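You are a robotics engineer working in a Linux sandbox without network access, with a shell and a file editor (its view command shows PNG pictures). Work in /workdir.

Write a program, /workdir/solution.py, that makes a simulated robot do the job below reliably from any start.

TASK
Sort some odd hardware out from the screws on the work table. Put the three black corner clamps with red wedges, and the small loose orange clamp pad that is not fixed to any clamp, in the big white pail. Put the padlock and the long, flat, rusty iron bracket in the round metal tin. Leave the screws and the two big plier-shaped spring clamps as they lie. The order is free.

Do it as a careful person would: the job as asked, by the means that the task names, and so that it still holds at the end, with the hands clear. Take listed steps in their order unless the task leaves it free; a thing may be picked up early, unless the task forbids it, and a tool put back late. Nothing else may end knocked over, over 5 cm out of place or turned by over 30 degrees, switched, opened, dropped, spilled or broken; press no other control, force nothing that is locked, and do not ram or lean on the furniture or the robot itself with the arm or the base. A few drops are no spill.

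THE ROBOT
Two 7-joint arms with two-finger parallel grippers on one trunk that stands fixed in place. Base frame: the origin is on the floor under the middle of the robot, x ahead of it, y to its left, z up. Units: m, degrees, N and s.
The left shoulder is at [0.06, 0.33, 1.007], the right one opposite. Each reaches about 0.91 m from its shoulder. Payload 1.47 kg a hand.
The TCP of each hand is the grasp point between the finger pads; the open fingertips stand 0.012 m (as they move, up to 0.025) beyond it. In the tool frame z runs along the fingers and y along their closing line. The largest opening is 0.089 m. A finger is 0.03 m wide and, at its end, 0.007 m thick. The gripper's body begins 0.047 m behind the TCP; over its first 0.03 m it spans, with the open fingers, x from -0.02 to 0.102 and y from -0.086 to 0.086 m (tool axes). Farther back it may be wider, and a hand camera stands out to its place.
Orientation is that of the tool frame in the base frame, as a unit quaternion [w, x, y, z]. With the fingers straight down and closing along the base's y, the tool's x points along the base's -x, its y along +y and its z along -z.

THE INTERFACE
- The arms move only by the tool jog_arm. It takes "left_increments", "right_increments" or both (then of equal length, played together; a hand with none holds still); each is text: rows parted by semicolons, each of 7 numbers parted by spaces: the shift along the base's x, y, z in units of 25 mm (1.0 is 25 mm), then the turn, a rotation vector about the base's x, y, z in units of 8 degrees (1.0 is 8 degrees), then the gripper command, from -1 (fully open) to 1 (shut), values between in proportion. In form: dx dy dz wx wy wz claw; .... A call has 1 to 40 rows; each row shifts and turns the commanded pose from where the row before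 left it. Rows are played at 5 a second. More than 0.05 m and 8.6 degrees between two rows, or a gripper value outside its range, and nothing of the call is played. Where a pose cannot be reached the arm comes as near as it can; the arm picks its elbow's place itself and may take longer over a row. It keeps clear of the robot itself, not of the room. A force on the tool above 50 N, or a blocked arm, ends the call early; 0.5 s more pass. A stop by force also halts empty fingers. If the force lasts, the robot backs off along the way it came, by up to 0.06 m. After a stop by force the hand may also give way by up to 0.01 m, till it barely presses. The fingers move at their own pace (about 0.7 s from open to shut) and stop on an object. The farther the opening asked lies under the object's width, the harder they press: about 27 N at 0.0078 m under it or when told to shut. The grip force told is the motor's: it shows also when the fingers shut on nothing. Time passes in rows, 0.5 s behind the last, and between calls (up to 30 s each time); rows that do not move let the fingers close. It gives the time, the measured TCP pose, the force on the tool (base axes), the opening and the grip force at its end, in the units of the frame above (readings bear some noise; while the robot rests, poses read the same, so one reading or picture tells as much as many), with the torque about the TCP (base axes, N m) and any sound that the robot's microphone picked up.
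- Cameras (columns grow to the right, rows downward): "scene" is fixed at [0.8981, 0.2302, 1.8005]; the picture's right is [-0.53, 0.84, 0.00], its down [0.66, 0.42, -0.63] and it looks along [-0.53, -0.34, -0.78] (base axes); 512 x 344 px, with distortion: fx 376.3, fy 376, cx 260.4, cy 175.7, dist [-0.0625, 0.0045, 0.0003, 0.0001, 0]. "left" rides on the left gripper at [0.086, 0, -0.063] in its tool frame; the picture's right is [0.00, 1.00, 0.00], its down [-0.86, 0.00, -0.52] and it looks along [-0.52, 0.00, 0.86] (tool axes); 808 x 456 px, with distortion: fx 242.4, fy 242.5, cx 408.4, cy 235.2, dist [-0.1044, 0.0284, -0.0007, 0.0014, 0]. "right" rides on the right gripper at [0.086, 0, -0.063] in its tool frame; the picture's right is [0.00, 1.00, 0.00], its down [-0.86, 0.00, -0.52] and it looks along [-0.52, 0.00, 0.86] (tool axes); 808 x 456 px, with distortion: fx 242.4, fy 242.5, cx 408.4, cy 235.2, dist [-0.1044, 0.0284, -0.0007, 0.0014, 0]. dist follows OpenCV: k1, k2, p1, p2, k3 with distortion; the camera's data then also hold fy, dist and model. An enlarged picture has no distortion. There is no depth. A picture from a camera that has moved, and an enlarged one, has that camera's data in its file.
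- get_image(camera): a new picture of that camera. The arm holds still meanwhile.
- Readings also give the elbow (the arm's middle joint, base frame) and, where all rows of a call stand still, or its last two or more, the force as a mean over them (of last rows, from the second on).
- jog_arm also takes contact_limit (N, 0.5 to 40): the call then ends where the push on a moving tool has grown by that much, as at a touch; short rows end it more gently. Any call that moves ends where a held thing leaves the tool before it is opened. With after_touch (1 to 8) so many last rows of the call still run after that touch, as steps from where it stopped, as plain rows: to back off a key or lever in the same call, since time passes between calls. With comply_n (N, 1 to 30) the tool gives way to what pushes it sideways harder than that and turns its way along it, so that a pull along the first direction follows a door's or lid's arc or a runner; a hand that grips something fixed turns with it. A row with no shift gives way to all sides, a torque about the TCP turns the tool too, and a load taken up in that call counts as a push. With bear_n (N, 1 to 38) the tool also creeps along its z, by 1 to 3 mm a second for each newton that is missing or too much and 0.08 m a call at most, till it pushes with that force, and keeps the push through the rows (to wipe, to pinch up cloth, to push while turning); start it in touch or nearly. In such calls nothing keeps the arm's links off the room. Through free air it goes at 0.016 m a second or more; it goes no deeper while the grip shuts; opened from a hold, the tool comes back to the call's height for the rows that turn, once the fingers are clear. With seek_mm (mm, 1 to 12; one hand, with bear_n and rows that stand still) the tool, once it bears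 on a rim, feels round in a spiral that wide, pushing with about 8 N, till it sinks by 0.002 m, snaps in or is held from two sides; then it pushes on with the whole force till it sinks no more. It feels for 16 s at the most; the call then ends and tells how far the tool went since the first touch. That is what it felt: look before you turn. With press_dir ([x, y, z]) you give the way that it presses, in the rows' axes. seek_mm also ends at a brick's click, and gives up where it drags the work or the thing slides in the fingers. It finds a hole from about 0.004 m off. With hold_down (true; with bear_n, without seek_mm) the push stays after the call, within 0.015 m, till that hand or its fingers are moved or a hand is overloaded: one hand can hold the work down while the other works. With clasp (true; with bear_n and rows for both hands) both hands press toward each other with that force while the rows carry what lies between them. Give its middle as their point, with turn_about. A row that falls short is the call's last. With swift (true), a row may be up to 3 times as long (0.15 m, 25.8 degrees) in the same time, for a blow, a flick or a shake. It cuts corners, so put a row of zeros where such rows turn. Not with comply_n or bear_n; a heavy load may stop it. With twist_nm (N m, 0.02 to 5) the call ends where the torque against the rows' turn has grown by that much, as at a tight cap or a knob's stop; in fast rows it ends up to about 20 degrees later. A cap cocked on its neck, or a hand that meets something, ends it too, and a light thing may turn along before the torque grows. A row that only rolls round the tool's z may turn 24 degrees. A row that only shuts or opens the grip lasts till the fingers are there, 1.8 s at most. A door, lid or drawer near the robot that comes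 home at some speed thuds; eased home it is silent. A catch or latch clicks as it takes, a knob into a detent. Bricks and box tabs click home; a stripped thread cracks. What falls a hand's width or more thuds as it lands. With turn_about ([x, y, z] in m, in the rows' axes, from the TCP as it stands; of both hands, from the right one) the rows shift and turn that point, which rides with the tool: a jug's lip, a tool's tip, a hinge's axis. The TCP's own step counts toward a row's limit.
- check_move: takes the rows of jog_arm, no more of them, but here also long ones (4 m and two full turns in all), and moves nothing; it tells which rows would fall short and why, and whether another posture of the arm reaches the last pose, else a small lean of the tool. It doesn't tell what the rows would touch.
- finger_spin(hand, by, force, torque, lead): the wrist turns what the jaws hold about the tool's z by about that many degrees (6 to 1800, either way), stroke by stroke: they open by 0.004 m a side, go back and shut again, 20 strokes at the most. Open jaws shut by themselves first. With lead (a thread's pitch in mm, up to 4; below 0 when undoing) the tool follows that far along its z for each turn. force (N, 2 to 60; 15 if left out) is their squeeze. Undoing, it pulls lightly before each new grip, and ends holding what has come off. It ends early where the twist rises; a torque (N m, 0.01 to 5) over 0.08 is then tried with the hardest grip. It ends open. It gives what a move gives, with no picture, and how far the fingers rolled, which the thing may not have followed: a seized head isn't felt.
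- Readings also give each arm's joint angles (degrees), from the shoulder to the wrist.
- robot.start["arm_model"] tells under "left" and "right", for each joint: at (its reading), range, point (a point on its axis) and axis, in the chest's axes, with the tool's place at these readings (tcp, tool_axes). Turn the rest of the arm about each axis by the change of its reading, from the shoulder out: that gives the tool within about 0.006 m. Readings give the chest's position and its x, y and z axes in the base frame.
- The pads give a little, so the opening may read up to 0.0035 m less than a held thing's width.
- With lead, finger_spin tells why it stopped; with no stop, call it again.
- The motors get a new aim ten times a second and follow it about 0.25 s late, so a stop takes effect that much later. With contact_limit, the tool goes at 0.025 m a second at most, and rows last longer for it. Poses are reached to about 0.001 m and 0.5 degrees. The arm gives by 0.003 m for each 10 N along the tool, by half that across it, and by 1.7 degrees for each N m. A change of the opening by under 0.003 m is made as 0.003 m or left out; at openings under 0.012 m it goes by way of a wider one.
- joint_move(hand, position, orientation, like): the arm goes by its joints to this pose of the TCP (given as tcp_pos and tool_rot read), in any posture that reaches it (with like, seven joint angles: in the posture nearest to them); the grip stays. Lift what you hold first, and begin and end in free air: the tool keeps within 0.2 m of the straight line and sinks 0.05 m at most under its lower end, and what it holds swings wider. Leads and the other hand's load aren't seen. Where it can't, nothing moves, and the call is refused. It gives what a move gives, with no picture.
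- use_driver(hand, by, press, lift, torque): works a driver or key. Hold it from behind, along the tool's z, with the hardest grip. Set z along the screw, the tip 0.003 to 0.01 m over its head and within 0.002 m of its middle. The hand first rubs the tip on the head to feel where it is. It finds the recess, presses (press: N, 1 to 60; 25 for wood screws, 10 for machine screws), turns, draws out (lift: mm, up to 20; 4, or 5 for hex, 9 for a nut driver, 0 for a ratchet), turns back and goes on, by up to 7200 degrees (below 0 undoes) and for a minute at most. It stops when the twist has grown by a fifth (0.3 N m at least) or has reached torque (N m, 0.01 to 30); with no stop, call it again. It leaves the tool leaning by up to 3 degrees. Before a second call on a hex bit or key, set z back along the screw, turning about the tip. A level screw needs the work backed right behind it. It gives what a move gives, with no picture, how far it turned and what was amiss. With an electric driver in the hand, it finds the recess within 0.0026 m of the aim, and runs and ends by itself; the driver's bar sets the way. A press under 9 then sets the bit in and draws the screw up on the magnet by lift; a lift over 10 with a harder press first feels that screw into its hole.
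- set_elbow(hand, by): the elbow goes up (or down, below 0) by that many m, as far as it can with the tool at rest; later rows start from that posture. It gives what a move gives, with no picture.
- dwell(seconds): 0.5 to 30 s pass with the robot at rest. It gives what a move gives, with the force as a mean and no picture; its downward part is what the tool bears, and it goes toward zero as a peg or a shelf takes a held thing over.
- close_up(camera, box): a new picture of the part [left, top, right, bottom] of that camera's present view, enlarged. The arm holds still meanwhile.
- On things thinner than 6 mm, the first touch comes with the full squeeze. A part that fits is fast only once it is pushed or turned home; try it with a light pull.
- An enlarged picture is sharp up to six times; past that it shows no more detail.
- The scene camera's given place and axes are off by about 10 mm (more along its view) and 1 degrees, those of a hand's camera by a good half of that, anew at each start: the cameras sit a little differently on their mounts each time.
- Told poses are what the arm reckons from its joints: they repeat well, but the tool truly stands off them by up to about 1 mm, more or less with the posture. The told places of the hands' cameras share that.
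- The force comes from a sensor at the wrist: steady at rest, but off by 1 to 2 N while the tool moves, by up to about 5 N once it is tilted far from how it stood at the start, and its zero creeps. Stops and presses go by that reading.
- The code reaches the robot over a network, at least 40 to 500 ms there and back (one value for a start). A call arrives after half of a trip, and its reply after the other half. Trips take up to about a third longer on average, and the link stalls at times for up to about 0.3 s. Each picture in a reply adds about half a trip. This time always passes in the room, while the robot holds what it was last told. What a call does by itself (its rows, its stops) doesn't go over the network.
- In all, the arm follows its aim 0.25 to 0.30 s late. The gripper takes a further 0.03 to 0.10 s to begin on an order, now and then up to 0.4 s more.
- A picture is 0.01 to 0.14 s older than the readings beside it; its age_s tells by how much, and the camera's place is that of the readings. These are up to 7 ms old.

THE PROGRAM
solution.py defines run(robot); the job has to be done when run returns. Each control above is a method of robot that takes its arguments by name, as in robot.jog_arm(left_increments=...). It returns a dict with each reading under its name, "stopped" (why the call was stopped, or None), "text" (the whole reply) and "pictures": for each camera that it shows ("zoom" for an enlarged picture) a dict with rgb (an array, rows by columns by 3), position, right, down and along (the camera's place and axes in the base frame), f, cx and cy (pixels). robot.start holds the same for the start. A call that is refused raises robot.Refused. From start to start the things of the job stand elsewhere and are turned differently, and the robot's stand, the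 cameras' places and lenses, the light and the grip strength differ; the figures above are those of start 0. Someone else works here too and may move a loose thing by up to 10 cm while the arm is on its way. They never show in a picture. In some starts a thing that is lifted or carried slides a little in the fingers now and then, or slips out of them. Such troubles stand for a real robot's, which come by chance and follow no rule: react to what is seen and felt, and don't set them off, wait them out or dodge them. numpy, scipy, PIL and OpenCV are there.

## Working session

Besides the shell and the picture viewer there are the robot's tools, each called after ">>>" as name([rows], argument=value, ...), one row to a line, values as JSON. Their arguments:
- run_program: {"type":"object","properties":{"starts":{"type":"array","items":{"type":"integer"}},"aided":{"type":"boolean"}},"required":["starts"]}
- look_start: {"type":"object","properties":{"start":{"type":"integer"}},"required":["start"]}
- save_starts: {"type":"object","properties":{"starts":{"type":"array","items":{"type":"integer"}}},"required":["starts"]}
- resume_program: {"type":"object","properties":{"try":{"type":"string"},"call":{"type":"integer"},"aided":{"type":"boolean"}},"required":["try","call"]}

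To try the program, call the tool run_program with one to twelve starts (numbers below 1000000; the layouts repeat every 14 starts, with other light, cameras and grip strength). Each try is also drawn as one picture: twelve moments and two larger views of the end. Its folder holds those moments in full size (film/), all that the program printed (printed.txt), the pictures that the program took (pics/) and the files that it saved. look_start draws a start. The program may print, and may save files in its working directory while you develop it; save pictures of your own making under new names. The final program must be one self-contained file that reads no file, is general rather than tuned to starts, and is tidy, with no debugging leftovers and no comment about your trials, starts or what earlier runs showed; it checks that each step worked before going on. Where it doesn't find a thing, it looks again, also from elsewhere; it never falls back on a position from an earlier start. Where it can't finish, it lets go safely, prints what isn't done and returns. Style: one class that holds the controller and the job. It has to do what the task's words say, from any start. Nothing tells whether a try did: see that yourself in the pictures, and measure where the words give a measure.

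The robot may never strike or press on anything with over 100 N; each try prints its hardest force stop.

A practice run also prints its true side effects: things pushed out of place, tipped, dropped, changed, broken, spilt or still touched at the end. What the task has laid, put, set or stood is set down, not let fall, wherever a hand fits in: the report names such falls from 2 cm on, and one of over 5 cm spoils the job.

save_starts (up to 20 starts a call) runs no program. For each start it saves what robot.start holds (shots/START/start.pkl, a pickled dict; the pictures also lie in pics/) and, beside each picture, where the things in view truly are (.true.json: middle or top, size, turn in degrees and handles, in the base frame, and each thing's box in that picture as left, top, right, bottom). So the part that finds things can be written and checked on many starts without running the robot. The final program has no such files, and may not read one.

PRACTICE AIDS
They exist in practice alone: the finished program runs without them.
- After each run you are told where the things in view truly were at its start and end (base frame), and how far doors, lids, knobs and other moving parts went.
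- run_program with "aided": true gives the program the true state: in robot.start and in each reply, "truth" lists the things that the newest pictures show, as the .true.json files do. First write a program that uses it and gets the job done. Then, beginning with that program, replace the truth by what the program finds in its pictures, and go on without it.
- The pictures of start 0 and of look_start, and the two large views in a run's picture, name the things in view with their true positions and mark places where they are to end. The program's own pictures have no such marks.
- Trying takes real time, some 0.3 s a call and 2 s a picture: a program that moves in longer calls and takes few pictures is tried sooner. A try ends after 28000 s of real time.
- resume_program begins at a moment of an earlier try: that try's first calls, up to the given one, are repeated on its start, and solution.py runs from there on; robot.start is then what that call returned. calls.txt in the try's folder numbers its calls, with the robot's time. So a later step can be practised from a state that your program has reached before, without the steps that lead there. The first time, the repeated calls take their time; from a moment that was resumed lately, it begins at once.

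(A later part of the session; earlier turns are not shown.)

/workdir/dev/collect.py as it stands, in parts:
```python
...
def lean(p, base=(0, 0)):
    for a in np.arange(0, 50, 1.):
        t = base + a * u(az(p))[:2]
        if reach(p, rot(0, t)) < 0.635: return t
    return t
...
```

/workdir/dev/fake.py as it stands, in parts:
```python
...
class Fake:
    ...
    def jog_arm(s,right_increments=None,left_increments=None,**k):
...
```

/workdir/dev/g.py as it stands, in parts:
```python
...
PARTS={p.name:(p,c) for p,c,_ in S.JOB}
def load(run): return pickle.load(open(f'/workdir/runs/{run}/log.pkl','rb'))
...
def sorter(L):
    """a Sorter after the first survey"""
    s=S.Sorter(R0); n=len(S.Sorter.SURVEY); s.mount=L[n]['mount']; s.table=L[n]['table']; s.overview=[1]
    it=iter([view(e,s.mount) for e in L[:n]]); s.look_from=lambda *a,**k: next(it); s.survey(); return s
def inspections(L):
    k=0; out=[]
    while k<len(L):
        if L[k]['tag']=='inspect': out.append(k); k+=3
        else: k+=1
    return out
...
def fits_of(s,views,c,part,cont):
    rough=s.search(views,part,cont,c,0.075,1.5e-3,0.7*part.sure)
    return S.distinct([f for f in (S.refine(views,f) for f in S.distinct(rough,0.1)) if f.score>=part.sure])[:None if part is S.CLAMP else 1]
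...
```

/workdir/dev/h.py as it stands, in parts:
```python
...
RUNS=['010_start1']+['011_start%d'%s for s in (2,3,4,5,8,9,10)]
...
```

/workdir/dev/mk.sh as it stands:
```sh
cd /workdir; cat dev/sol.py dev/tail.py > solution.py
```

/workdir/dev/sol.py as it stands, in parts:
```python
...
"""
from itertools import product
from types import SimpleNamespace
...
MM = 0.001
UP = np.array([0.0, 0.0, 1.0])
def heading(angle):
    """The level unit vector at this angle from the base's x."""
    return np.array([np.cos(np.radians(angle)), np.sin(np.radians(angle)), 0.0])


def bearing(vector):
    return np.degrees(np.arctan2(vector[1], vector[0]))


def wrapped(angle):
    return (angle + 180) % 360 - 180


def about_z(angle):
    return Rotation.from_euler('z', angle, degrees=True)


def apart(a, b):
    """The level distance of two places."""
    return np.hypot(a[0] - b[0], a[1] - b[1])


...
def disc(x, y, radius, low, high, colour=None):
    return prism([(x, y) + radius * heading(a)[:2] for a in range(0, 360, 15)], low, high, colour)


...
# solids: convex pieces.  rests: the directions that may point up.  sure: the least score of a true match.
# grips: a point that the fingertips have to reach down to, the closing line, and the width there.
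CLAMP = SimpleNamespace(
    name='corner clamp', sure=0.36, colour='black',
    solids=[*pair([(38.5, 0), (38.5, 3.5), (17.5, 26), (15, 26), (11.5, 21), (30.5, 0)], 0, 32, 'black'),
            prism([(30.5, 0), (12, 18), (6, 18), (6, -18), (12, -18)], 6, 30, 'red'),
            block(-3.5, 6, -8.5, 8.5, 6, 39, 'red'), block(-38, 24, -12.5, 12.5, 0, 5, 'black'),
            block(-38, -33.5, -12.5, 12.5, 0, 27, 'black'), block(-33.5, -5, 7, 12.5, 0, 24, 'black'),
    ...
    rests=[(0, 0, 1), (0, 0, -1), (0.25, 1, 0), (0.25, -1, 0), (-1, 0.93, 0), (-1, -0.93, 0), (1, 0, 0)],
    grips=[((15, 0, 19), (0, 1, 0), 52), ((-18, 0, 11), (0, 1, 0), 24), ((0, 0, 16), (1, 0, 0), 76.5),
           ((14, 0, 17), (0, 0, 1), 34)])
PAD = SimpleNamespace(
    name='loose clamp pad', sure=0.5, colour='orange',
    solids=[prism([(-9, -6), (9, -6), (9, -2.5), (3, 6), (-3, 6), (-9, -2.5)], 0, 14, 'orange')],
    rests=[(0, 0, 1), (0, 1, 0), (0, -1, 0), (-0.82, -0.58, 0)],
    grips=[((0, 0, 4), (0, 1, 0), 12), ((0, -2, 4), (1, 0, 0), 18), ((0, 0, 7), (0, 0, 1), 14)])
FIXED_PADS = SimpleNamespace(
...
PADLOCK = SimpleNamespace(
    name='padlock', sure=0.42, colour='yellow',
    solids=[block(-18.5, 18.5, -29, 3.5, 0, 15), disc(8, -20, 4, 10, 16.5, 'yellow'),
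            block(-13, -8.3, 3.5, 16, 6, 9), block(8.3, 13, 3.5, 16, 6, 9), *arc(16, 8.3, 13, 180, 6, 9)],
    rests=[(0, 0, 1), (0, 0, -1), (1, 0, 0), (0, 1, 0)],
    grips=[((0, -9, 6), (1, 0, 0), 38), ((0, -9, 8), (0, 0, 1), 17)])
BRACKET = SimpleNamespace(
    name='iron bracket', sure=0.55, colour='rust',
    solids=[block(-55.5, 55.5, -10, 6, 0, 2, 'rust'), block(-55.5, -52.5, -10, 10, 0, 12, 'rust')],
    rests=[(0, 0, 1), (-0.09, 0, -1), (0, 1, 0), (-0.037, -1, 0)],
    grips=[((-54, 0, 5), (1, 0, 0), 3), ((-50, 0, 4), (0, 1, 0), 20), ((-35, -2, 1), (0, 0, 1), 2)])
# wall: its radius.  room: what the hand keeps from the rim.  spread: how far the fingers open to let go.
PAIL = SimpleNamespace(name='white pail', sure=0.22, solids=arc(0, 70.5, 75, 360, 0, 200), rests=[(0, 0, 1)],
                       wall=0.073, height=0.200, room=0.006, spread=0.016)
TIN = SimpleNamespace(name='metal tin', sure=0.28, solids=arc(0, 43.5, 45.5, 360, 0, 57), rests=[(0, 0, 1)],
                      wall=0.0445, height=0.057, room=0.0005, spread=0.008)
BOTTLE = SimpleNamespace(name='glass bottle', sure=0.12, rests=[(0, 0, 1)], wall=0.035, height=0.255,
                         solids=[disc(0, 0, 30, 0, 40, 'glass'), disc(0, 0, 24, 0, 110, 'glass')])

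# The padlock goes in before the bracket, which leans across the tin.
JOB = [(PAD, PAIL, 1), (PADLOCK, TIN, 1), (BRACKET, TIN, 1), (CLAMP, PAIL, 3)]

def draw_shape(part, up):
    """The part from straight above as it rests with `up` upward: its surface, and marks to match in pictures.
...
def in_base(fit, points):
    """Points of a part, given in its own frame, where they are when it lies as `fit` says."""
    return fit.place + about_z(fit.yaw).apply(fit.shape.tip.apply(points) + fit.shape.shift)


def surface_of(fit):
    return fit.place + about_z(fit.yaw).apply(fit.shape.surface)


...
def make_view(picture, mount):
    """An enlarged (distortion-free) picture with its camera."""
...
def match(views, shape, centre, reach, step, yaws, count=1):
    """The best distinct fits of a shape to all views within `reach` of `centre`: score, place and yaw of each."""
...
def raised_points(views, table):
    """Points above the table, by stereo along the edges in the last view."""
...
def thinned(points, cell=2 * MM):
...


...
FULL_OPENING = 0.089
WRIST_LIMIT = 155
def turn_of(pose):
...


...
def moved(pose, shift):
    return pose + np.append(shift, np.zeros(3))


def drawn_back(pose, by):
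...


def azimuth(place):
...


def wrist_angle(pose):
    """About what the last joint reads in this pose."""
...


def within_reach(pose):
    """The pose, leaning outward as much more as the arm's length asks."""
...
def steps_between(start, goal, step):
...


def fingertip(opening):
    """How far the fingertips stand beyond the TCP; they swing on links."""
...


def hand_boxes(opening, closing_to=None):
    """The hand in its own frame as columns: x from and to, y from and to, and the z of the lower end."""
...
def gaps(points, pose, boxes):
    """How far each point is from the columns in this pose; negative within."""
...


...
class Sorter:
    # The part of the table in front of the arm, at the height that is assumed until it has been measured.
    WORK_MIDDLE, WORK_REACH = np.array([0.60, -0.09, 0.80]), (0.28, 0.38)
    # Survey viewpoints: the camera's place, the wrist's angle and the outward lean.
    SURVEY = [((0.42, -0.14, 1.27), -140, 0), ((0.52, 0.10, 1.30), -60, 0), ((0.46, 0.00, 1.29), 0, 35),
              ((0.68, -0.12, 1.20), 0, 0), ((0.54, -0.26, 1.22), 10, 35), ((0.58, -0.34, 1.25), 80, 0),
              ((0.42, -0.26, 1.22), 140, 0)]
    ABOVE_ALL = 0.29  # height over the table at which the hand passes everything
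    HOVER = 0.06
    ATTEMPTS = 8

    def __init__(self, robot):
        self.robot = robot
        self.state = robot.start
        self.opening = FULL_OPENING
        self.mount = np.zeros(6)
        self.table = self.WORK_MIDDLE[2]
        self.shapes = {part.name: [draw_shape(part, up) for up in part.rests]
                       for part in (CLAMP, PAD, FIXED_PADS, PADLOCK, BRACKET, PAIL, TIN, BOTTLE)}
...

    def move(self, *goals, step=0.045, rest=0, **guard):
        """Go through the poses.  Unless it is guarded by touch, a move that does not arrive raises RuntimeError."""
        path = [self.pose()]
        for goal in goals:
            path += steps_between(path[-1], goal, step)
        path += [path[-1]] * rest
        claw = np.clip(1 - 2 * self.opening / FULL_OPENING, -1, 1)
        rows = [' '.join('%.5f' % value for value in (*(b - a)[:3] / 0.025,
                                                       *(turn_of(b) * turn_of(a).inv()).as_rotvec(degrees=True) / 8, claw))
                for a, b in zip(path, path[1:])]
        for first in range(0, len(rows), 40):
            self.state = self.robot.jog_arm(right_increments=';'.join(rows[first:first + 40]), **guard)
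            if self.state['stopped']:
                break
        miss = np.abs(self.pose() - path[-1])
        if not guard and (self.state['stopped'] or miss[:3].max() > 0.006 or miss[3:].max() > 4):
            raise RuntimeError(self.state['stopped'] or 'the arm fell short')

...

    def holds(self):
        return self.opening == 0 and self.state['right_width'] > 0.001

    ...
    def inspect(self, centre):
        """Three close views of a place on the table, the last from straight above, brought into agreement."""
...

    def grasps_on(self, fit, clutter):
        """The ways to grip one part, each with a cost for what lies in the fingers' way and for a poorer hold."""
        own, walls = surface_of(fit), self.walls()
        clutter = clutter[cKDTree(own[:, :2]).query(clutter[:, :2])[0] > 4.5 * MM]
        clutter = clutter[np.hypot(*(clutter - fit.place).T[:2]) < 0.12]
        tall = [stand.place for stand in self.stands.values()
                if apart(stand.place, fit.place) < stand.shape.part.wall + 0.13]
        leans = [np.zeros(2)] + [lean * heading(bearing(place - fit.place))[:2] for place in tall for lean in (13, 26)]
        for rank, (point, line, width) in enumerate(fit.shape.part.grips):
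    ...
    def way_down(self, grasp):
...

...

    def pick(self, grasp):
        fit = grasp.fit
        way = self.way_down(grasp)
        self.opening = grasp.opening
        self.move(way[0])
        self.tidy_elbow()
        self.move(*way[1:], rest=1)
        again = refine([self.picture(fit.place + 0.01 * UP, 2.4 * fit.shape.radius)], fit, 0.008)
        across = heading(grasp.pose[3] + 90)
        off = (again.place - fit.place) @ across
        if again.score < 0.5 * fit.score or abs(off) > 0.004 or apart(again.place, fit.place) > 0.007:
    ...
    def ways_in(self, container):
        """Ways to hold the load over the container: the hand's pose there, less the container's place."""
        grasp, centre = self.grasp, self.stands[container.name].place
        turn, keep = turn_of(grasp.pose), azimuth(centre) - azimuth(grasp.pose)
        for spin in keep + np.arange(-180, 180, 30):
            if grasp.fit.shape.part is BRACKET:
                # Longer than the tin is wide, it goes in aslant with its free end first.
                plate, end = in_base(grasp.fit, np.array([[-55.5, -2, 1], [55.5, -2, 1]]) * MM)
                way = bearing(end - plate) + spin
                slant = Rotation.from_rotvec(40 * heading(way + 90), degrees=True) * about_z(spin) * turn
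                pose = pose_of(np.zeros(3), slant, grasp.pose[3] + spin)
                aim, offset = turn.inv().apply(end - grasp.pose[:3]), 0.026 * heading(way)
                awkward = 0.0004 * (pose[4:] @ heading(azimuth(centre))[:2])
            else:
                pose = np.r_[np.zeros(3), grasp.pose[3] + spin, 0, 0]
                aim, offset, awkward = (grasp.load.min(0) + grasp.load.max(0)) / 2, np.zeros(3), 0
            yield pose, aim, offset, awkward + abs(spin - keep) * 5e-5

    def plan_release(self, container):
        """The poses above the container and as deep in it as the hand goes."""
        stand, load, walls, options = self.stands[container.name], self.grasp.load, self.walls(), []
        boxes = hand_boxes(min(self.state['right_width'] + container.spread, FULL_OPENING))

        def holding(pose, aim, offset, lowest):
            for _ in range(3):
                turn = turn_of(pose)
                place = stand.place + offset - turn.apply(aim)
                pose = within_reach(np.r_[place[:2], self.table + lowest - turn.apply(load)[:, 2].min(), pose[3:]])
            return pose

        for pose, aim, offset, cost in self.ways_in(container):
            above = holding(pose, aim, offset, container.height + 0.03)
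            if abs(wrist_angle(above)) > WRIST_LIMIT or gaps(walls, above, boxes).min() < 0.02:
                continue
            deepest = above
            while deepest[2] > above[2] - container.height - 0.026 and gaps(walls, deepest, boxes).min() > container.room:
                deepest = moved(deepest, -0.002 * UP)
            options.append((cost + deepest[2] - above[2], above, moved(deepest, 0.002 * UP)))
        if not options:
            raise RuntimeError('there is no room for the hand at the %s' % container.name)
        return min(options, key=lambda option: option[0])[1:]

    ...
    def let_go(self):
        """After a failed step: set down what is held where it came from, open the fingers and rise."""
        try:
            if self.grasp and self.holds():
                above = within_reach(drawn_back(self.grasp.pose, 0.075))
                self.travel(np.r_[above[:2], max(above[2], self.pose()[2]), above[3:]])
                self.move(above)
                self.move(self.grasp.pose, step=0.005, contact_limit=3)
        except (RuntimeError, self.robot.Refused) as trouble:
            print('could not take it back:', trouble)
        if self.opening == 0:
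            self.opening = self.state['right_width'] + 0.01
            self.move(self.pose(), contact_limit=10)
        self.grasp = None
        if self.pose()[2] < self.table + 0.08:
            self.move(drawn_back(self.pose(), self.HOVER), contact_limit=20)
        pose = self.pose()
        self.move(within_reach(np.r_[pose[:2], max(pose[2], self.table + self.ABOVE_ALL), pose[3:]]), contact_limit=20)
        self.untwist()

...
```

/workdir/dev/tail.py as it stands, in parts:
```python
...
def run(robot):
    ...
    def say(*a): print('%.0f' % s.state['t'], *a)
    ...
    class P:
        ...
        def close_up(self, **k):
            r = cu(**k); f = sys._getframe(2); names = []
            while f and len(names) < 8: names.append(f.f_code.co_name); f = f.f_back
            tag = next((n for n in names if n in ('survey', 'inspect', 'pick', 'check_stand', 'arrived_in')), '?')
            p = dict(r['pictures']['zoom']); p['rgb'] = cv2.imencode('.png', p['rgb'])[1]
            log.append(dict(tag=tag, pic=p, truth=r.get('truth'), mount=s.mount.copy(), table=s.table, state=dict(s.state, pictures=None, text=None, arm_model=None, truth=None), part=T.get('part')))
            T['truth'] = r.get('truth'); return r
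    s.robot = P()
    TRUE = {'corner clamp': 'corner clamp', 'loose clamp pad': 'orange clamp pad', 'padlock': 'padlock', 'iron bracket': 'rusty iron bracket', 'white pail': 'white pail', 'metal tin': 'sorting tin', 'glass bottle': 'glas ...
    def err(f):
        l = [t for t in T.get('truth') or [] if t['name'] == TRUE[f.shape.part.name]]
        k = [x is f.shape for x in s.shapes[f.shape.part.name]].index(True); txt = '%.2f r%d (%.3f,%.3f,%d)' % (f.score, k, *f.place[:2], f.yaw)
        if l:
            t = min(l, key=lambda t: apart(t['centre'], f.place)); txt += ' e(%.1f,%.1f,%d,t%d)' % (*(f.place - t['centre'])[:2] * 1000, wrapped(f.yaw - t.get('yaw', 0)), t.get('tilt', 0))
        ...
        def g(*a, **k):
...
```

View /workdir/pics/d1.png

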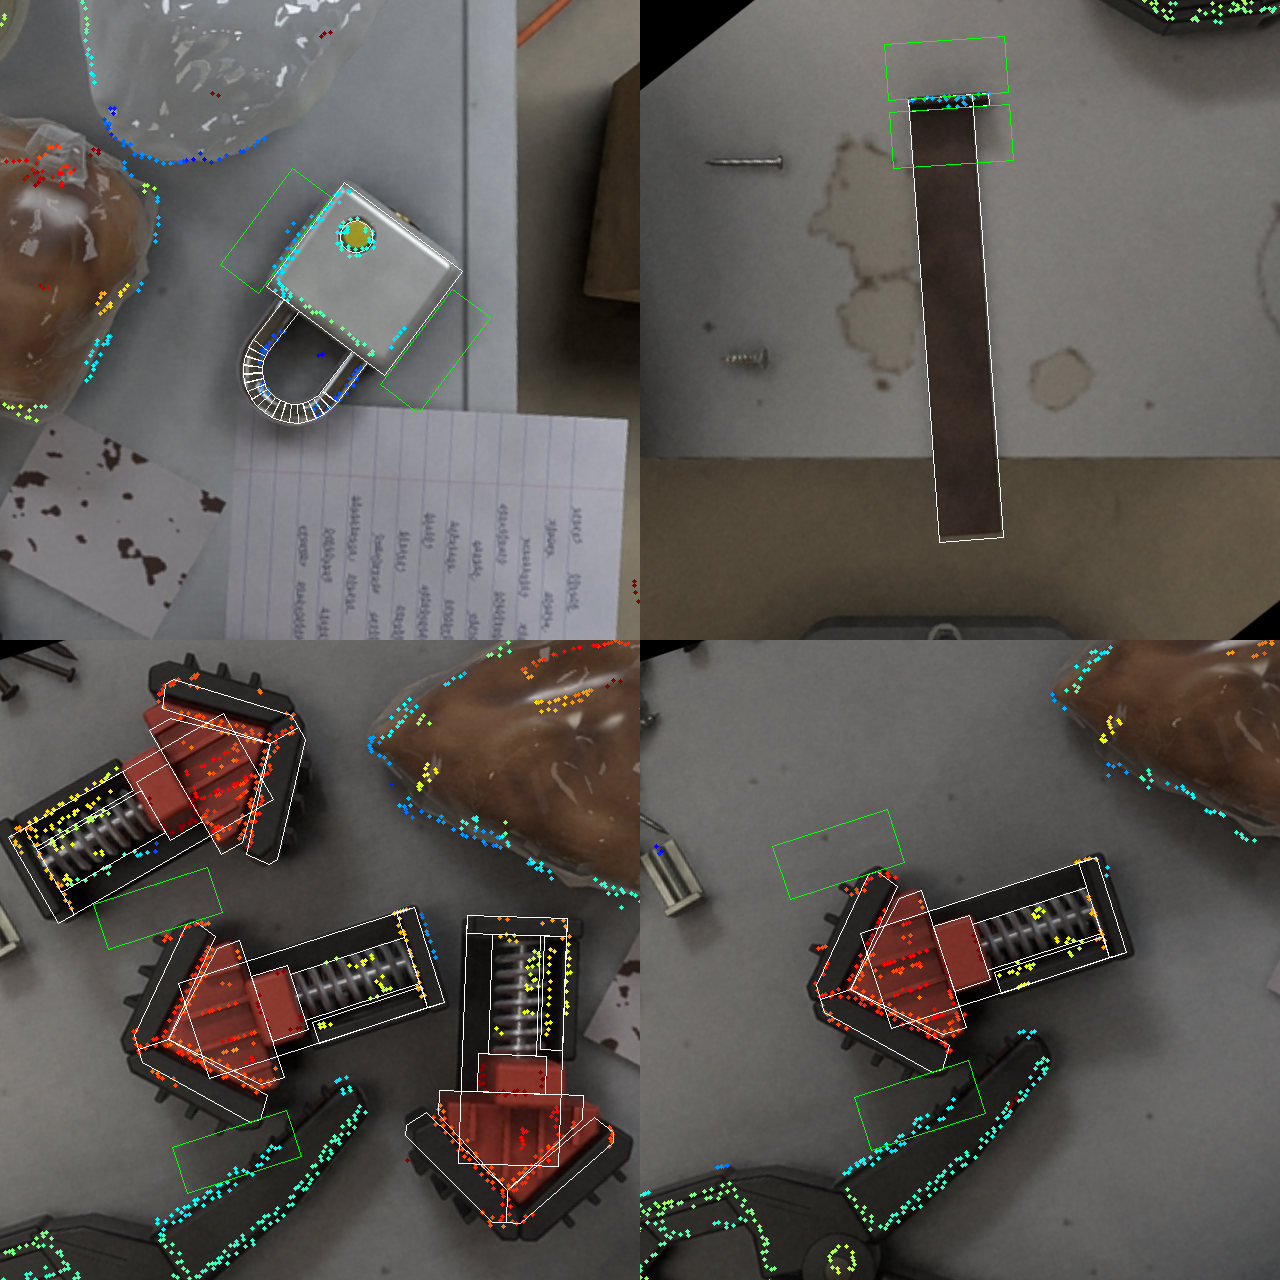

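```bash
cd /workdir; ls runs/013_start0/pics | wc -l; ls runs/013_start0/pics | head -8; head -12 runs/013_start0/calls.txt | cut -c1-200; cd dev; python3 - <<'E'
s=open('sol.py').read()
a=s.index("    def grasps_on(self, fit, clutter):"); b=s.index("    def pick(self, grasp):")
new='''    def way_down(self, pose):
        hover = drawn_back(pose, self.HOVER)
        return [within_reach(np.r_[hover[:2], z, hover[3:]])
                for z in np.linspace(self.table + self.ABOVE_ALL, hover[2], 5)]

    def has_way(self, pose, opening):
        """Whether the hand comes down to this pose clear of the tall things."""
        walls, boxes = self.walls(), hand_boxes(opening)
        walls = walls[apart(walls.T, pose) < 0.2]
        room = np.where(walls[:, 2] > self.table + 0.06, 0.012, 0.004)
        return all((gaps(walls, stop, boxes) > room).all() for stop in [pose] + self.way_down(pose))

    def stances(self, point, yaw, width):
        """Poses with a clear way down and both fingertips at this point's level, the most upright first."""
        for pitch, roll in self.LEANS:
            pose = within_reach(np.r_[point + 0.07 * UP, yaw, (pitch * heading(yaw) + roll * heading(yaw + 90))[:2]])
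            axes = turn_of(pose).as_matrix()
            pose[:3] = point - fingertip(width) * axes[:, 2] - abs(axes[2, 1]) * width / 2 * UP
            if self.has_way(pose, width + 0.010):
                yield pose, (pitch ** 2 + 4 * (pose[4:] @ heading(yaw + 90)[:2]) ** 2) / 50

    def grasps_at(self, fit, stance, width, clutter):
        """Variants of a stance, each with a cost for what lies in the fingers' way and for a poorer hold."""
        own, axes = surface_of(fit), turn_of(stance).as_matrix()
        spare = stance[2] + axes[2] @ (0, 0, fingertip(width)) - np.abs(axes[2]) @ (0.010, width / 2 + 0.007, 0)
        spare -= self.table + 2.5 * MM
        depths = [depth for depth in (0, 4 * MM, 8 * MM) if depth < spare] or [spare]
        for slide, depth, (room, risk) in product(self.SLIDES, depths, self.ROOMS):
            pose, opening = moved(stance, slide * heading(stance[3]) - depth * UP), min(width + 2 * room, FULL_OPENING)
            if gaps(own, pose, hand_boxes(opening)).min() < 1.5 * MM:
                continue
            near = np.clip(1 - gaps(clutter, pose, hand_boxes(opening, width)) / (4 * MM), 0, 1.5)
            cost = (near ** 2).sum() + risk + (slide / (7 * MM)) ** 2 + abs(wrist_angle(pose)) / 300
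            cost += (depths[-1] - depth) / (8 * MM) + (min(depth, 0) / (2 * MM)) ** 2
            cost += 12 * sum(apart(pose, other.pose) < 0.006 and abs(wrapped(2 * (pose[3] - other.pose[3]))) < 30
                             for other in self.failed)
            yield SimpleNamespace(fit=fit, pose=pose, width=width, opening=opening, cost=cost, missed=False)

    def grasps_on(self, fit, clutter):
        """All ways to grip one part."""
        clutter = clutter[cKDTree(surface_of(fit)[:, :2]).query(clutter[:, :2])[0] > 5.5 * MM]
        clutter = clutter[apart(clutter.T, fit.place) < 0.12]
        for point, line, width, drawback in fit.shape.part.grips:
            point, line = in_base(fit, np.array(point) * MM), (about_z(fit.yaw) * fit.shape.tip).apply(line)
            for yaw in bearing(line) + np.arange(-630, 360, 180):
                if abs(line[2]) < 0.15 and abs(wrist_angle(np.r_[point, yaw])) < WRIST_LIMIT:
                    for stance, awkward in islice(self.stances(point, yaw, width * MM), 3):
                        for grasp in self.grasps_at(fit, stance, width * MM, clutter):
                            grasp.cost += drawback + awkward
                            yield grasp

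    def plan(self, fits, views):
        """The cheapest grasp on any of the parts."""
        seen, grasps = raised_points(views, self.table), []
        for fit in fits:
            if apart(fit.place, views[-1].place) < 0.07:
                others = [surface_of(other) for other in fits if other is not fit]
                grasps += self.grasps_on(fit, thinned(np.vstack([seen] + others)))
        for grasp in sorted(grasps, key=lambda grasp: grasp.cost):
            if self.has_way(grasp.pose, grasp.opening):
                return grasp
        raise RuntimeError('there is no room for the hand')

'''
s=s[:a]+new+s[b:]
s=s.replace("way = self.way_down(grasp)","way = self.way_down(grasp.pose)")
s=s.replace("from itertools import product","from itertools import islice, product")
s=s.replace("""    ATTEMPTS = 8
""","""    # What may vary in a grasp: the lean about and along the closing line, the shift along the part, and the room
    # on each side of it with a cost for its being tight.
    LEANS = sorted(product(range(-32, 33, 8), range(-16, 17, 8)), key=lambda lean: np.hypot(lean[0], 2 * lean[1]))
    SLIDES = np.array([0, -4, 4, -8, 8, -11, 11]) * MM
    ROOMS = [(7 * MM, 0), (5 * MM, 1), (3.5 * MM, 4)]
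    ATTEMPTS = 8
""")
s=s.replace("""# grips: a point that the fingertips have to reach down to, the closing line, and the width there.""","""# grips: a point that the fingertips have to reach down to, the closing line, the width there, and its drawback.""")
s=s.replace("""grips=[((15, 0, 19), (0, 1, 0), 52), ((-18, 0, 11), (0, 1, 0), 24), ((0, 0, 16), (1, 0, 0), 76.5),
           ((14, 0, 17), (0, 0, 1), 34)])""","""grips=[((15, 0, 19), (0, 1, 0), 52, 0), ((-18, 0, 11), (0, 1, 0), 24, 1), ((0, 0, 16), (1, 0, 0), 76.5, 2),
           ((14, 0, 17), (0, 0, 1), 34, 0)])""")
s=s.replace("grips=[((0, 0, 4), (0, 1, 0), 12), ((0, -2, 4), (1, 0, 0), 18), ((0, 0, 7), (0, 0, 1), 14)])","grips=[((0, 0, 4), (0, 1, 0), 12, 0), ((0, -2, 4), (1, 0, 0), 18, 1), ((0, 0, 7), (0, 0, 1), 14, 0)])")
s=s.replace("grips=[((0, -9, 6), (1, 0, 0), 38), ((0, -9, 8), (0, 0, 1), 17)])","grips=[((0, -10, 5), (1, 0, 0), 38, 0), ((0, -9, 8), (0, 0, 1), 17, 0)])")
s=s.replace("grips=[((-54, 0, 5), (1, 0, 0), 3), ((-50, 0, 4), (0, 1, 0), 20), ((-35, -2, 1), (0, 0, 1), 2)])","grips=[((-54, 0, 5), (1, 0, 0), 3, 0), ((-50, 0, 4), (0, 1, 0), 20, 6), ((-35, -2, 1), (0, 0, 1), 2, 0)])")
s=s.replace("JOB = [(PAD, PAIL, 1), (PADLOCK, TIN, 1), (BRACKET, TIN, 1), (CLAMP, PAIL, 3)]","JOB = [(PAD, PAIL, 1), (CLAMP, PAIL, 3), (PADLOCK, TIN, 1), (BRACKET, TIN, 1)]")
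a=s.index("    def move(self, *goals"); b=s.index("    def holds(self):")
s=s[:a]+'''    def play(self, path, **guard):
        """Send the steps between these poses to the arm, with the fingers at their present opening."""
        rows, claw = [], np.clip(1 - 2 * self.opening / FULL_OPENING, -1, 1)
        for a, b in zip(path, path[1:]):
            turn = (turn_of(b) * turn_of(a).inv()).as_rotvec(degrees=True)
            rows.append(' '.join('%.5f' % value for value in (*(b - a)[:3] / 0.025, *turn / 8, claw)))
        for first in range(0, len(rows), 40):
            self.state = self.robot.jog_arm(right_increments=';'.join(rows[first:first + 40]), **guard)
            if self.state['stopped']:
                break

    def move(self, *goals, step=0.045, rest=0, **guard):
        """Go through the poses.  Unless it is guarded by touch, a move that does not arrive raises RuntimeError."""
        path = [self.pose()]
        for goal in goals:
            path += steps_between(path[-1], goal, step)
        self.play(path + [path[-1]] * rest, **guard)
        miss = np.abs(self.pose() - path[-1])
        if not guard and (self.state['stopped'] or miss[:3].max() > 0.006 or miss[3:].max() > 4):
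            raise RuntimeError(self.state['stopped'] or 'the arm fell short')

    def set_fingers(self, opening):
        self.opening = opening
        self.play([self.pose()] * 2)

'''+s[b:]
s=s.replace("""            self.opening = self.state['right_width'] + 0.01
            self.move(self.pose(), contact_limit=10)
""","""            self.set_fingers(self.state['right_width'] + 0.01)
""")
open('sol.py','w').write(s)
E
cat > d2.py <<'E'
from g import *
for run in sys.argv[1:]:
    L=load(run); s=sorter(L)
    for i,k in enumerate(inspections(L)):
        part,cont=PARTS[L[k]['part']]; t=time.time()
        views,c=inspect(s,L,k); fits=fits_of(s,views,c,part,cont); t1=time.time()
        try: g=s.plan(fits,views); print(run,i,part.name,'%.1f w%.0f o%.0f'%(g.cost,g.width*1e3,g.opening*1e3),g.pose,'tip %.0f'%(1e3*(g.pose[2]-s.table-S.fingertip(g.width))),'%.1f %.1f'%(t1-t,time.time()-t1))
        except RuntimeError as e: print(run,i,e)
E
python3 d2.py 013_start2 013_start0
```

```text
92
000_left.json
000_left.png
000_right.json
000_right.png
000_scene.json
000_scene.png
004_zoom.json
004_zoom.png
1 3.9 s jog_arm
2 6.4 s jog_arm
3 6.6 s close_up
4 10.3 s jog_arm
5 10.6 s close_up
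6 14.2 s jog_arm
7 14.4 s close_up
8 17.2 s jog_arm
9 17.4 s close_up
10 20.2 s jog_arm
11 20.4 s close_up
12 21.9 s set_elbow
013_start2 0 loose clamp pad 0.1 w12 o26 [   0.427   -0.305    0.828 -217.       0.       0.   ] tip 4 1.1 0.5
013_start2 1 padlock 3.4 w38 o48 [   0.652   -0.311    0.829 -217.       0.       0.   ] tip 5 1.0 0.5
013_start2 2 padlock 23.2 w38 o48 [   0.666   -0.312    0.831 -218.      -7.683   16.155] tip 8 1.0 0.7
013_start2 3 padlock 49.9 w38 o52 [   0.688   -0.31     0.831 -219.     -19.834   26.355] tip 7 1.0 0.7
013_start2 4 padlock 93.7 w38 o52 [   0.683   -0.3      0.834 -218.     -15.366   32.309] tip 10 0.9 0.6
013_start2 5 there is no room for the hand
013_start2 6 there is no room for the hand
013_start2 7 there is no room for the hand
013_start2 8 there is no room for the hand
013_start2 9 iron bracket 0.4 w3 o17 [   0.517   -0.018    0.829 -258.       0.       0.   ] tip 5 1.4 0.4
013_start2 10 corner clamp 2.0 w52 o66 [  0.652  -0.123   0.833 -60.      4.     -6.928] tip 11 2.2 1.8
013_start2 11 corner clamp 1.3 w24 o38 [  0.635  -0.093   0.827 -60.      0.      0.   ] tip 3 2.4 1.0
013_start2 12 corner clamp 3.7 w52 o66 [   0.556   -0.195    0.841 -182.       7.995   -0.279] tip 19 2.6 0.6
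013_start0 0 loose clamp pad 0.3 w12 o26 [  0.449  -0.333   0.827 -92.      0.      0.   ] tip 4 1.0 0.4
013_start0 1 padlock 0.4 w38 o52 [   0.688   -0.332    0.827 -306.       0.       0.   ] tip 5 0.9 0.4
013_start0 2 iron bracket 0.4 w3 o17 [   0.566   -0.016    0.827 -258.       0.       0.   ] tip 5 1.4 0.4
013_start0 3 corner clamp 2.3 w52 o66 [  0.701  -0.121   0.831 -60.      4.     -6.928] tip 11 2.1 1.7
013_start0 4 corner clamp 6.4 w52 o62 [   0.601   -0.193    0.839 -182.       7.995   -0.279] tip 19 2.2 0.9
013_start0 5 corner clamp 3.3 w76 o89 [   0.642   -0.138    0.822 -162.       7.608    2.472] tip 8 2.2 0.6
```

```bash
cd /workdir/dev; cat > d3.py <<'E'
from g import *
L=load('013_start2'); s=sorter(L); ims=[]
T={}
for e in L:
    for t in e['truth'] or []: T.setdefault(t['name'],t)
print([ (n,t['centre'],t.get('size')) for n,t in T.items() if t['centre'][1]<0.0 and t['centre'][2]>0.79 and t['centre'][0]>0.35])
b=T['glass bottle']; print(b); c=np.r_[b['centre'][:2],0.8]
for v in s.overview:
    im=v.rgb.copy()
    def px(p):
        q=v.lens@v.axes.T@(p-v.place); return q[:2]/q[2]
    for z,r in ((0,.03),(.1,.03),(.15,.03),(.2,.015),(.254,.013)):
        for a in range(0,360,20): cv2.circle(im,tuple(np.rint(px(c+z*S.UP+r*S.heading(a))).astype(int)),0,(255,0,0),-1)
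    m=np.rint(px(c+0.1*S.UP)).astype(int)
    ims.append(cv2.resize(cv2.getRectSubPix(im,(300,300),tuple(map(float,m))),None,fx=1.3,fy=1.3))
ims.append(ims[0]*0)
cv2.imwrite('/workdir/pics/d1.png',np.vstack([np.hstack(ims[:4]),np.hstack(ims[4:])])[...,::-1])
E
python3 d3.py
```

```text
[('padlock', [0.643, -0.304, 0.808], [0.038, 0.062, 0.017]), ('sorting tin', [0.417, -0.17, 0.829], [0.091, 0.089, 0.057]), ('corner clamp', [0.577, -0.195, 0.817], [0.076, 0.052, 0.034]), ('orange clamp pad', [0.426, -0.305, 0.807], [0.018, 0.012, 0.014]), ('rusty iron bracket', [0.463, -0.029, 0.806], [0.111, 0.02, 0.012]), ('glass bottle', [0.728, -0.199, 0.927], [0.061, 0.06, 0.254]), ('red clamp wedge', [0.566, -0.195, 0.82], None), ('spring clamp', [0.494, -0.11, 0.81], [0.128, 0.046, 0.021]), ('clamp handle', [0.535, -0.102, 0.81], None), ('50 mm yellow wall plug', [0.577, -0.013, 0.804], [0.05, 0.009, 0.009]), ('tied bag of sawdust', [0.658, -0.217, 0.819], None), ('shelf peg', [0.613, -0.064, 0.805], [0.018, 0.01, 0.011]), ('handwritten cutting list', [0.54, -0.326, 0.802], None), ('stained paper scrap', [0.591, -0.246, 0.801], None), ('crumpled clear bag', [0.728, -0.282, 0.821], None), ('2.5 x 12 mm zinc screw', [0.558, -0.003, 0.802], [0.012, 0.005, 0.005]), ('16 mm nail', [0.594, -0.026, 0.801], [0.016, 0.003, 0.003]), ('30 mm rusty nail', [0.682, -0.071, 0.801], [0.03, 0.004, 0.004]), ('20 mm rusty nail', [0.7, -0.081, 0.801], [0.02, 0.003, 0.003]), ('40 mm rusty nail', [0.714, -0.085, 0.802], [0.04, 0.004, 0.004])]
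{'name': 'glass bottle', 'centre': [0.728, -0.199, 0.927], 'size': [0.061, 0.06, 0.254], 'yaw': -90.0, 'tilt': 0, 'foot_top_z': [0.8, 1.054]}
```

View /workdir/pics/d1.png

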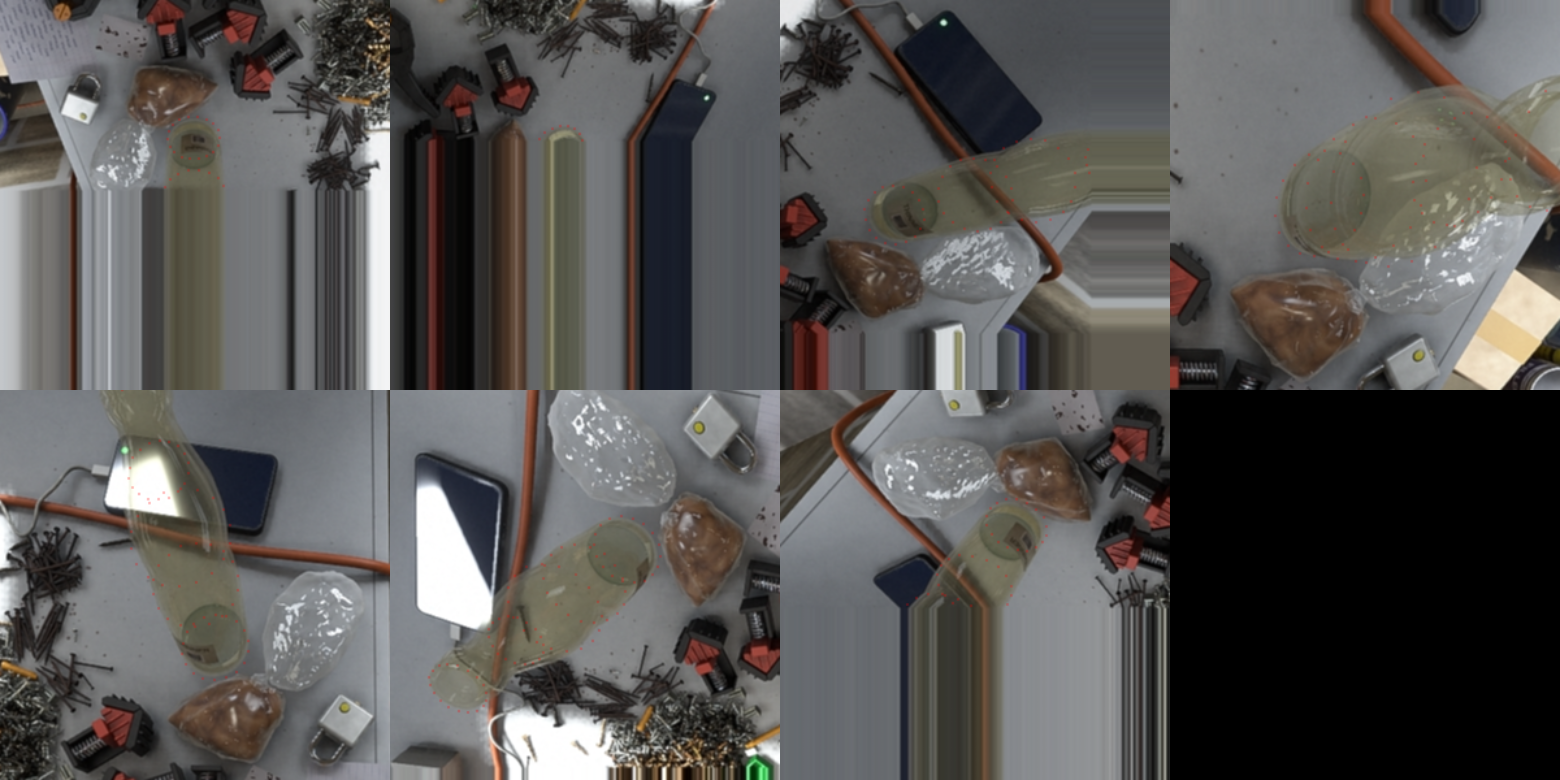

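```bash
cd /workdir/dev; cat > d4.py <<'E'
from g import *
from types import SimpleNamespace as N
import h
sets=[]
for run in ('013_start0','013_start1','013_start2'):
    L=load(run); s=sorter(L); tin=s.stands['metal tin'].place
    tt=[t for e in L for t in e['truth'] or [] if t['name']=='sorting tin'][0]['centre']
    sets.append((s.overview,s.table,np.array(tt[:2])+(0.311,-0.0295)))
M=pickle.load(open('m.pkl','rb'))
for run in h.RUNS[2:]:
    log=load(run); V=[S.make_view(e[3]['pictures']['zoom'],M[run]) for e in log if e[0]=='survey']
    tt=[t for e in log for t in e[3]['truth'] if t['name']=='sorting tin'][0]['centre']
    sets.append((V,0.8,np.array(tt[:2])+(0.311,-0.0295)))
d=S.disc
for name,solids in dict(old=[d(0,0,30,0,40,'glass'),d(0,0,24,0,110,'glass')],foot=[d(0,0,30,0,5,'glass')],footneck=[d(0,0,30,0,5,'glass'),d(0,0,14,0,250,'glass')],
   f2=[d(0,0,30,0,5,'glass'),d(0,0,22,0,140,'glass')],f3=[d(0,0,30,0,10,'glass'),d(0,0,26,0,120,'glass'),d(0,0,14,0,220,'glass')],f4=[d(0,0,29,0,8,'glass'),d(0,0,4,0,120,'glass')]).items():
    sh=S.draw_shape(N(solids=solids),(0,0,1)); out=[]
    for V,z,t in sets:
        f=S.match(V,sh,np.r_[0.6,-0.09,z],(0.28,0.38),0.002,[0],3); out.append('%.2f(%.0f,%.0f)%.2f'%(f[0].score,*(f[0].place[:2]-t)*1e3,f[1].score))
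    print(name,*out)
E
python3 d4.py
```

```text
old 0.23(-14,-1)0.13 0.21(-16,-3)0.16 0.21(-14,-3)0.16 0.23(-22,-1)0.15 0.22(-24,4)0.15 0.24(-14,3)0.14 0.22(-16,10)0.17 0.21(-22,-3)0.15 0.20(-20,-1)0.19
foot 0.37(2,2)0.21 0.33(2,-1)0.26 0.34(4,-1)0.21 0.38(4,-1)0.24 0.35(4,-3)0.22 0.38(2,-1)0.23 0.34(2,-1)0.22 0.35(4,-3)0.21 0.32(4,-3)0.23
footneck 0.25(2,2)0.17 0.23(2,-1)0.18 0.27(4,-1)0.20 0.24(4,-1)0.17 0.23(2,-1)0.20 0.26(0,1)0.18 0.24(2,-1)0.16 0.24(4,-5)0.18 0.20(4,-3)0.17
f2 0.31(2,2)0.17 0.25(2,-1)0.17 0.30(4,-1)0.16 0.30(0,-1)0.14 0.22(2,-3)0.13 0.33(0,1)0.17 0.28(4,-1)0.13 0.27(0,-3)0.13 0.20(-66,-15)0.16
f3 0.25(-2,2)0.16 0.23(-4,-1)0.14 0.23(2,-1)0.13 0.23(-2,-1)0.15 0.18(0,-1)0.15 0.22(-2,1)0.14 0.25(0,2)0.13 0.19(0,-1)0.16 0.15(-26,-5)0.14
f4 0.36(0,4)0.20 0.31(0,-1)0.21 0.32(2,-1)0.20 0.31(2,-1)0.19 0.32(0,2)0.20 0.31(0,1)0.21 0.28(0,2)0.21 0.30(2,-3)0.19 0.30(0,-1)0.21
```

```bash
cd /workdir/dev; python3 - <<'E'
s=open('sol.py').read()
a=s.index("BOTTLE = SimpleNamespace"); b=s.index("# The padlock goes in before")
s=s[:a]+"""BOTTLE = SimpleNamespace(name='glass bottle', sure=0.2, solids=[disc(0, 0, 30, 0, 5, 'glass')], rests=[(0, 0, 1)],
                         wall=0.032, height=0.255)

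"""+s[b:]
old=s[s.index("                awkward = 0.0004 * (pose[4:]"):s.index("    def plan_release")]
new="""                yield pose, aim, offset, cost + 0.0004 * (pose[4:] @ heading(azimuth(centre))[:2])
                continue
            # The hand goes deepest in the container's middle, as long as the load keeps clear of the wall.
            for share in (1, 0.6, 0.3):
                aim = share * (grasp.load.min(0) + grasp.load.max(0)) / 2
                if share == 1 or apart(grasp.load.T, aim).max() < container.wall - 0.007:
                    yield np.r_[np.zeros(3), grasp.pose[3] + spin, 0, 0], aim, np.zeros(3), cost - 0.002 * share

"""
s=s.replace(old,new).replace("""        for spin in keep + np.arange(-180, 180, 30):
""","""        for spin in keep + np.arange(-180, 180, 30):
            cost = abs(spin - keep) * 5e-5
""")
open('sol.py','w').write(s)
t=open('tail.py').read()
t=t.replace("""            T['truth'] = r.get('truth'); return r
""","""            T['truth'] = r.get('truth')
            for x in T['truth'] or []:
                if x['name'] in TRUE.values() and x['name'] != 'corner clamp' and not s.grasp:
                    old = T.get(x['name']); T[x['name']] = x['centre'], s.state['t']
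                    if old and apart(old[0], x['centre']) > 0.02 and tag != 'arrived_in': say('JUMP', x['name'], old, x['centre'], tag)
            return r
""")
open('tail.py','w').write(t)
E
sed -n '/def ways_in/,/def plan_release/p' sol.py; python3 t12.py 011_start2 011_start10; bash mk.sh
```

```text
    def ways_in(self, container):
        """Ways to hold the load over the container: the hand's pose there, less the container's place."""
        grasp, centre = self.grasp, self.stands[container.name].place
        turn, keep = turn_of(grasp.pose), azimuth(centre) - azimuth(grasp.pose)
        for spin in keep + np.arange(-180, 180, 30):
            cost = abs(spin - keep) * 5e-5
            if grasp.fit.shape.part is BRACKET:
                # Longer than the tin is wide, it goes in aslant with its free end first.
                plate, end = in_base(grasp.fit, np.array([[-55.5, -2, 1], [55.5, -2, 1]]) * MM)
                way = bearing(end - plate) + spin
                slant = Rotation.from_rotvec(40 * heading(way + 90), degrees=True) * about_z(spin) * turn
                pose = pose_of(np.zeros(3), slant, grasp.pose[3] + spin)
                aim, offset = turn.inv().apply(end - grasp.pose[:3]), 0.026 * heading(way)
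                yield pose, aim, offset, cost + 0.0004 * (pose[4:] @ heading(azimuth(centre))[:2])
                continue
            # The hand goes deepest in the container's middle, as long as the load keeps clear of the wall.
            for share in (1, 0.6, 0.3):
                aim = share * (grasp.load.min(0) + grasp.load.max(0)) / 2
                if share == 1 or apart(grasp.load.T, aim).max() < container.wall - 0.007:
                    yield np.r_[np.zeros(3), grasp.pose[3] + spin, 0, 0], aim, np.zeros(3), cost - 0.002 * share

    def plan_release(self, container):
011_start2 survey 1.4 0.7988406367075549 [(0.35, array([0.434, 0.136, 0.799])), (0.59, array([ 0.418, -0.17 ,  0.799])), (0.36, array([ 0.732, -0.2  ,  0.799]))]
loose clamp pad [[0.428, -0.304]] 4.1
   [(0.82, 144.0)] cost 1.2 w 0.018 open 0.032 [   0.428   -0.304    0.828 -126.       0.       0.   ] 0.7 0.5
   [  0.434   0.138   1.058 -78.807   0.      0.   ] [  0.434   0.138   0.972 -78.807   0.      0.   ] 0.3
   t 53 1.0
padlock [[0.6439999999999999, -0.30400000000000005], [0.8520000000000001, 0.17200000000000004], [0.8619999999999999, 0.06999999999999995], [0.8440000000000001, 0.20799999999999996]] 3.1
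   [(0.72, 52.0)] cost 4.6 w 0.038 open 0.052 [   0.651   -0.311    0.828 -218.       0.       0.   ] 0.6 0.4
   [   0.424   -0.172    0.915 -195.744    0.       0.   ] [   0.424   -0.172    0.837 -195.744    0.       0.   ] 0.2
   t 87 0.8
iron bracket [[0.46399999999999997, -0.030000000000000027], [0.8639999999999999, 0.06599999999999995], [0.8539999999999999, 0.19599999999999995], [0.8459999999999999, -0.09000000000000002]] 5.3
   [(0.84, 192.0)] cost 0.4 w 0.003 open 0.017 [   0.517   -0.018    0.828 -258.       0.       0.   ] 1.3 0.6
   [   0.384   -0.15     0.979 -118.209  -35.249   18.907] [   0.384   -0.15     0.897 -118.209  -35.249   18.907] 0.1
   t 124 0.2
corner clamp [[0.6439999999999999, -0.11000000000000004], [0.596, -0.138], [0.578, -0.194]] 0.0
   [(0.64, 107.0), (0.63, 300.0), (0.59, 177.0)] cost 1.5 w 0.052 open 0.066 [   0.563   -0.195    0.84  -183.       0.       0.   ] 2.4 1.8
   [   0.43     0.134    1.07  -146.811    0.       0.   ] [   0.43     0.134    0.974 -146.811    0.       0.   ] 0.3
   t 158 1.0
011_start10 survey 1.3 0.7989777075393789 [(0.45, array([0.53 , 0.088, 0.799])), (0.58, array([ 0.516, -0.22 ,  0.799])), (0.32, array([ 0.832, -0.252,  0.799]))]
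loose clamp pad [[0.492, -0.356]] 4.0
   [(0.84, 309.0)] cost 0.7 w 0.012 open 0.026 [   0.49    -0.356    0.828 -231.       0.       0.   ] 0.7 0.4
   [   0.53     0.088    1.058 -185.926    0.       0.   ] [   0.53     0.088    0.972 -185.926    0.       0.   ] 0.3
   t 53 0.9
padlock [[0.742, -0.374], [0.8380000000000001, 0.262], [0.8799999999999999, -0.352], [0.576, -0.33999999999999997]] 3.1
   [(0.72, 128.0)] cost 2.5 w 0.038 open 0.052 [   0.743   -0.372    0.828 -322.       6.304    4.925] 0.7 0.5
   [   0.519   -0.216    0.918 -304.928    0.       0.   ] [   0.519   -0.216    0.838 -304.928    0.       0.   ] 0.2
   t 88 0.6
iron bracket [[0.564, -0.08000000000000002], [0.6299999999999999, -0.11600000000000005], [0.582, -0.382], [0.582, -0.31800000000000006]] 5.3
   [(0.86, 192.0)] cost 0.3 w 0.003 open 0.017 [   0.616   -0.069    0.828 -258.       0.       0.   ] 1.1 0.5
   [   0.483   -0.199    0.979 -119.611  -34.776   19.764] [   0.483   -0.199    0.897 -119.611  -34.776   19.764] 0.1
   t 128 0.2
corner clamp [[0.744, -0.16000000000000003], [0.6779999999999999, -0.246], [0.694, -0.188]] 0.0
   [(0.64, 107.0), (0.62, 300.0), (0.58, 177.0)] cost 0.9 w 0.052 open 0.066 [  0.751  -0.176   0.832 -60.      2.822  -1.779] 2.2 1.7
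   [  0.546   0.078   1.062 -30.949   0.765   0.644] [  0.546   0.078   0.982 -30.949   0.765   0.644] 0.2
   t 163 0.7
```

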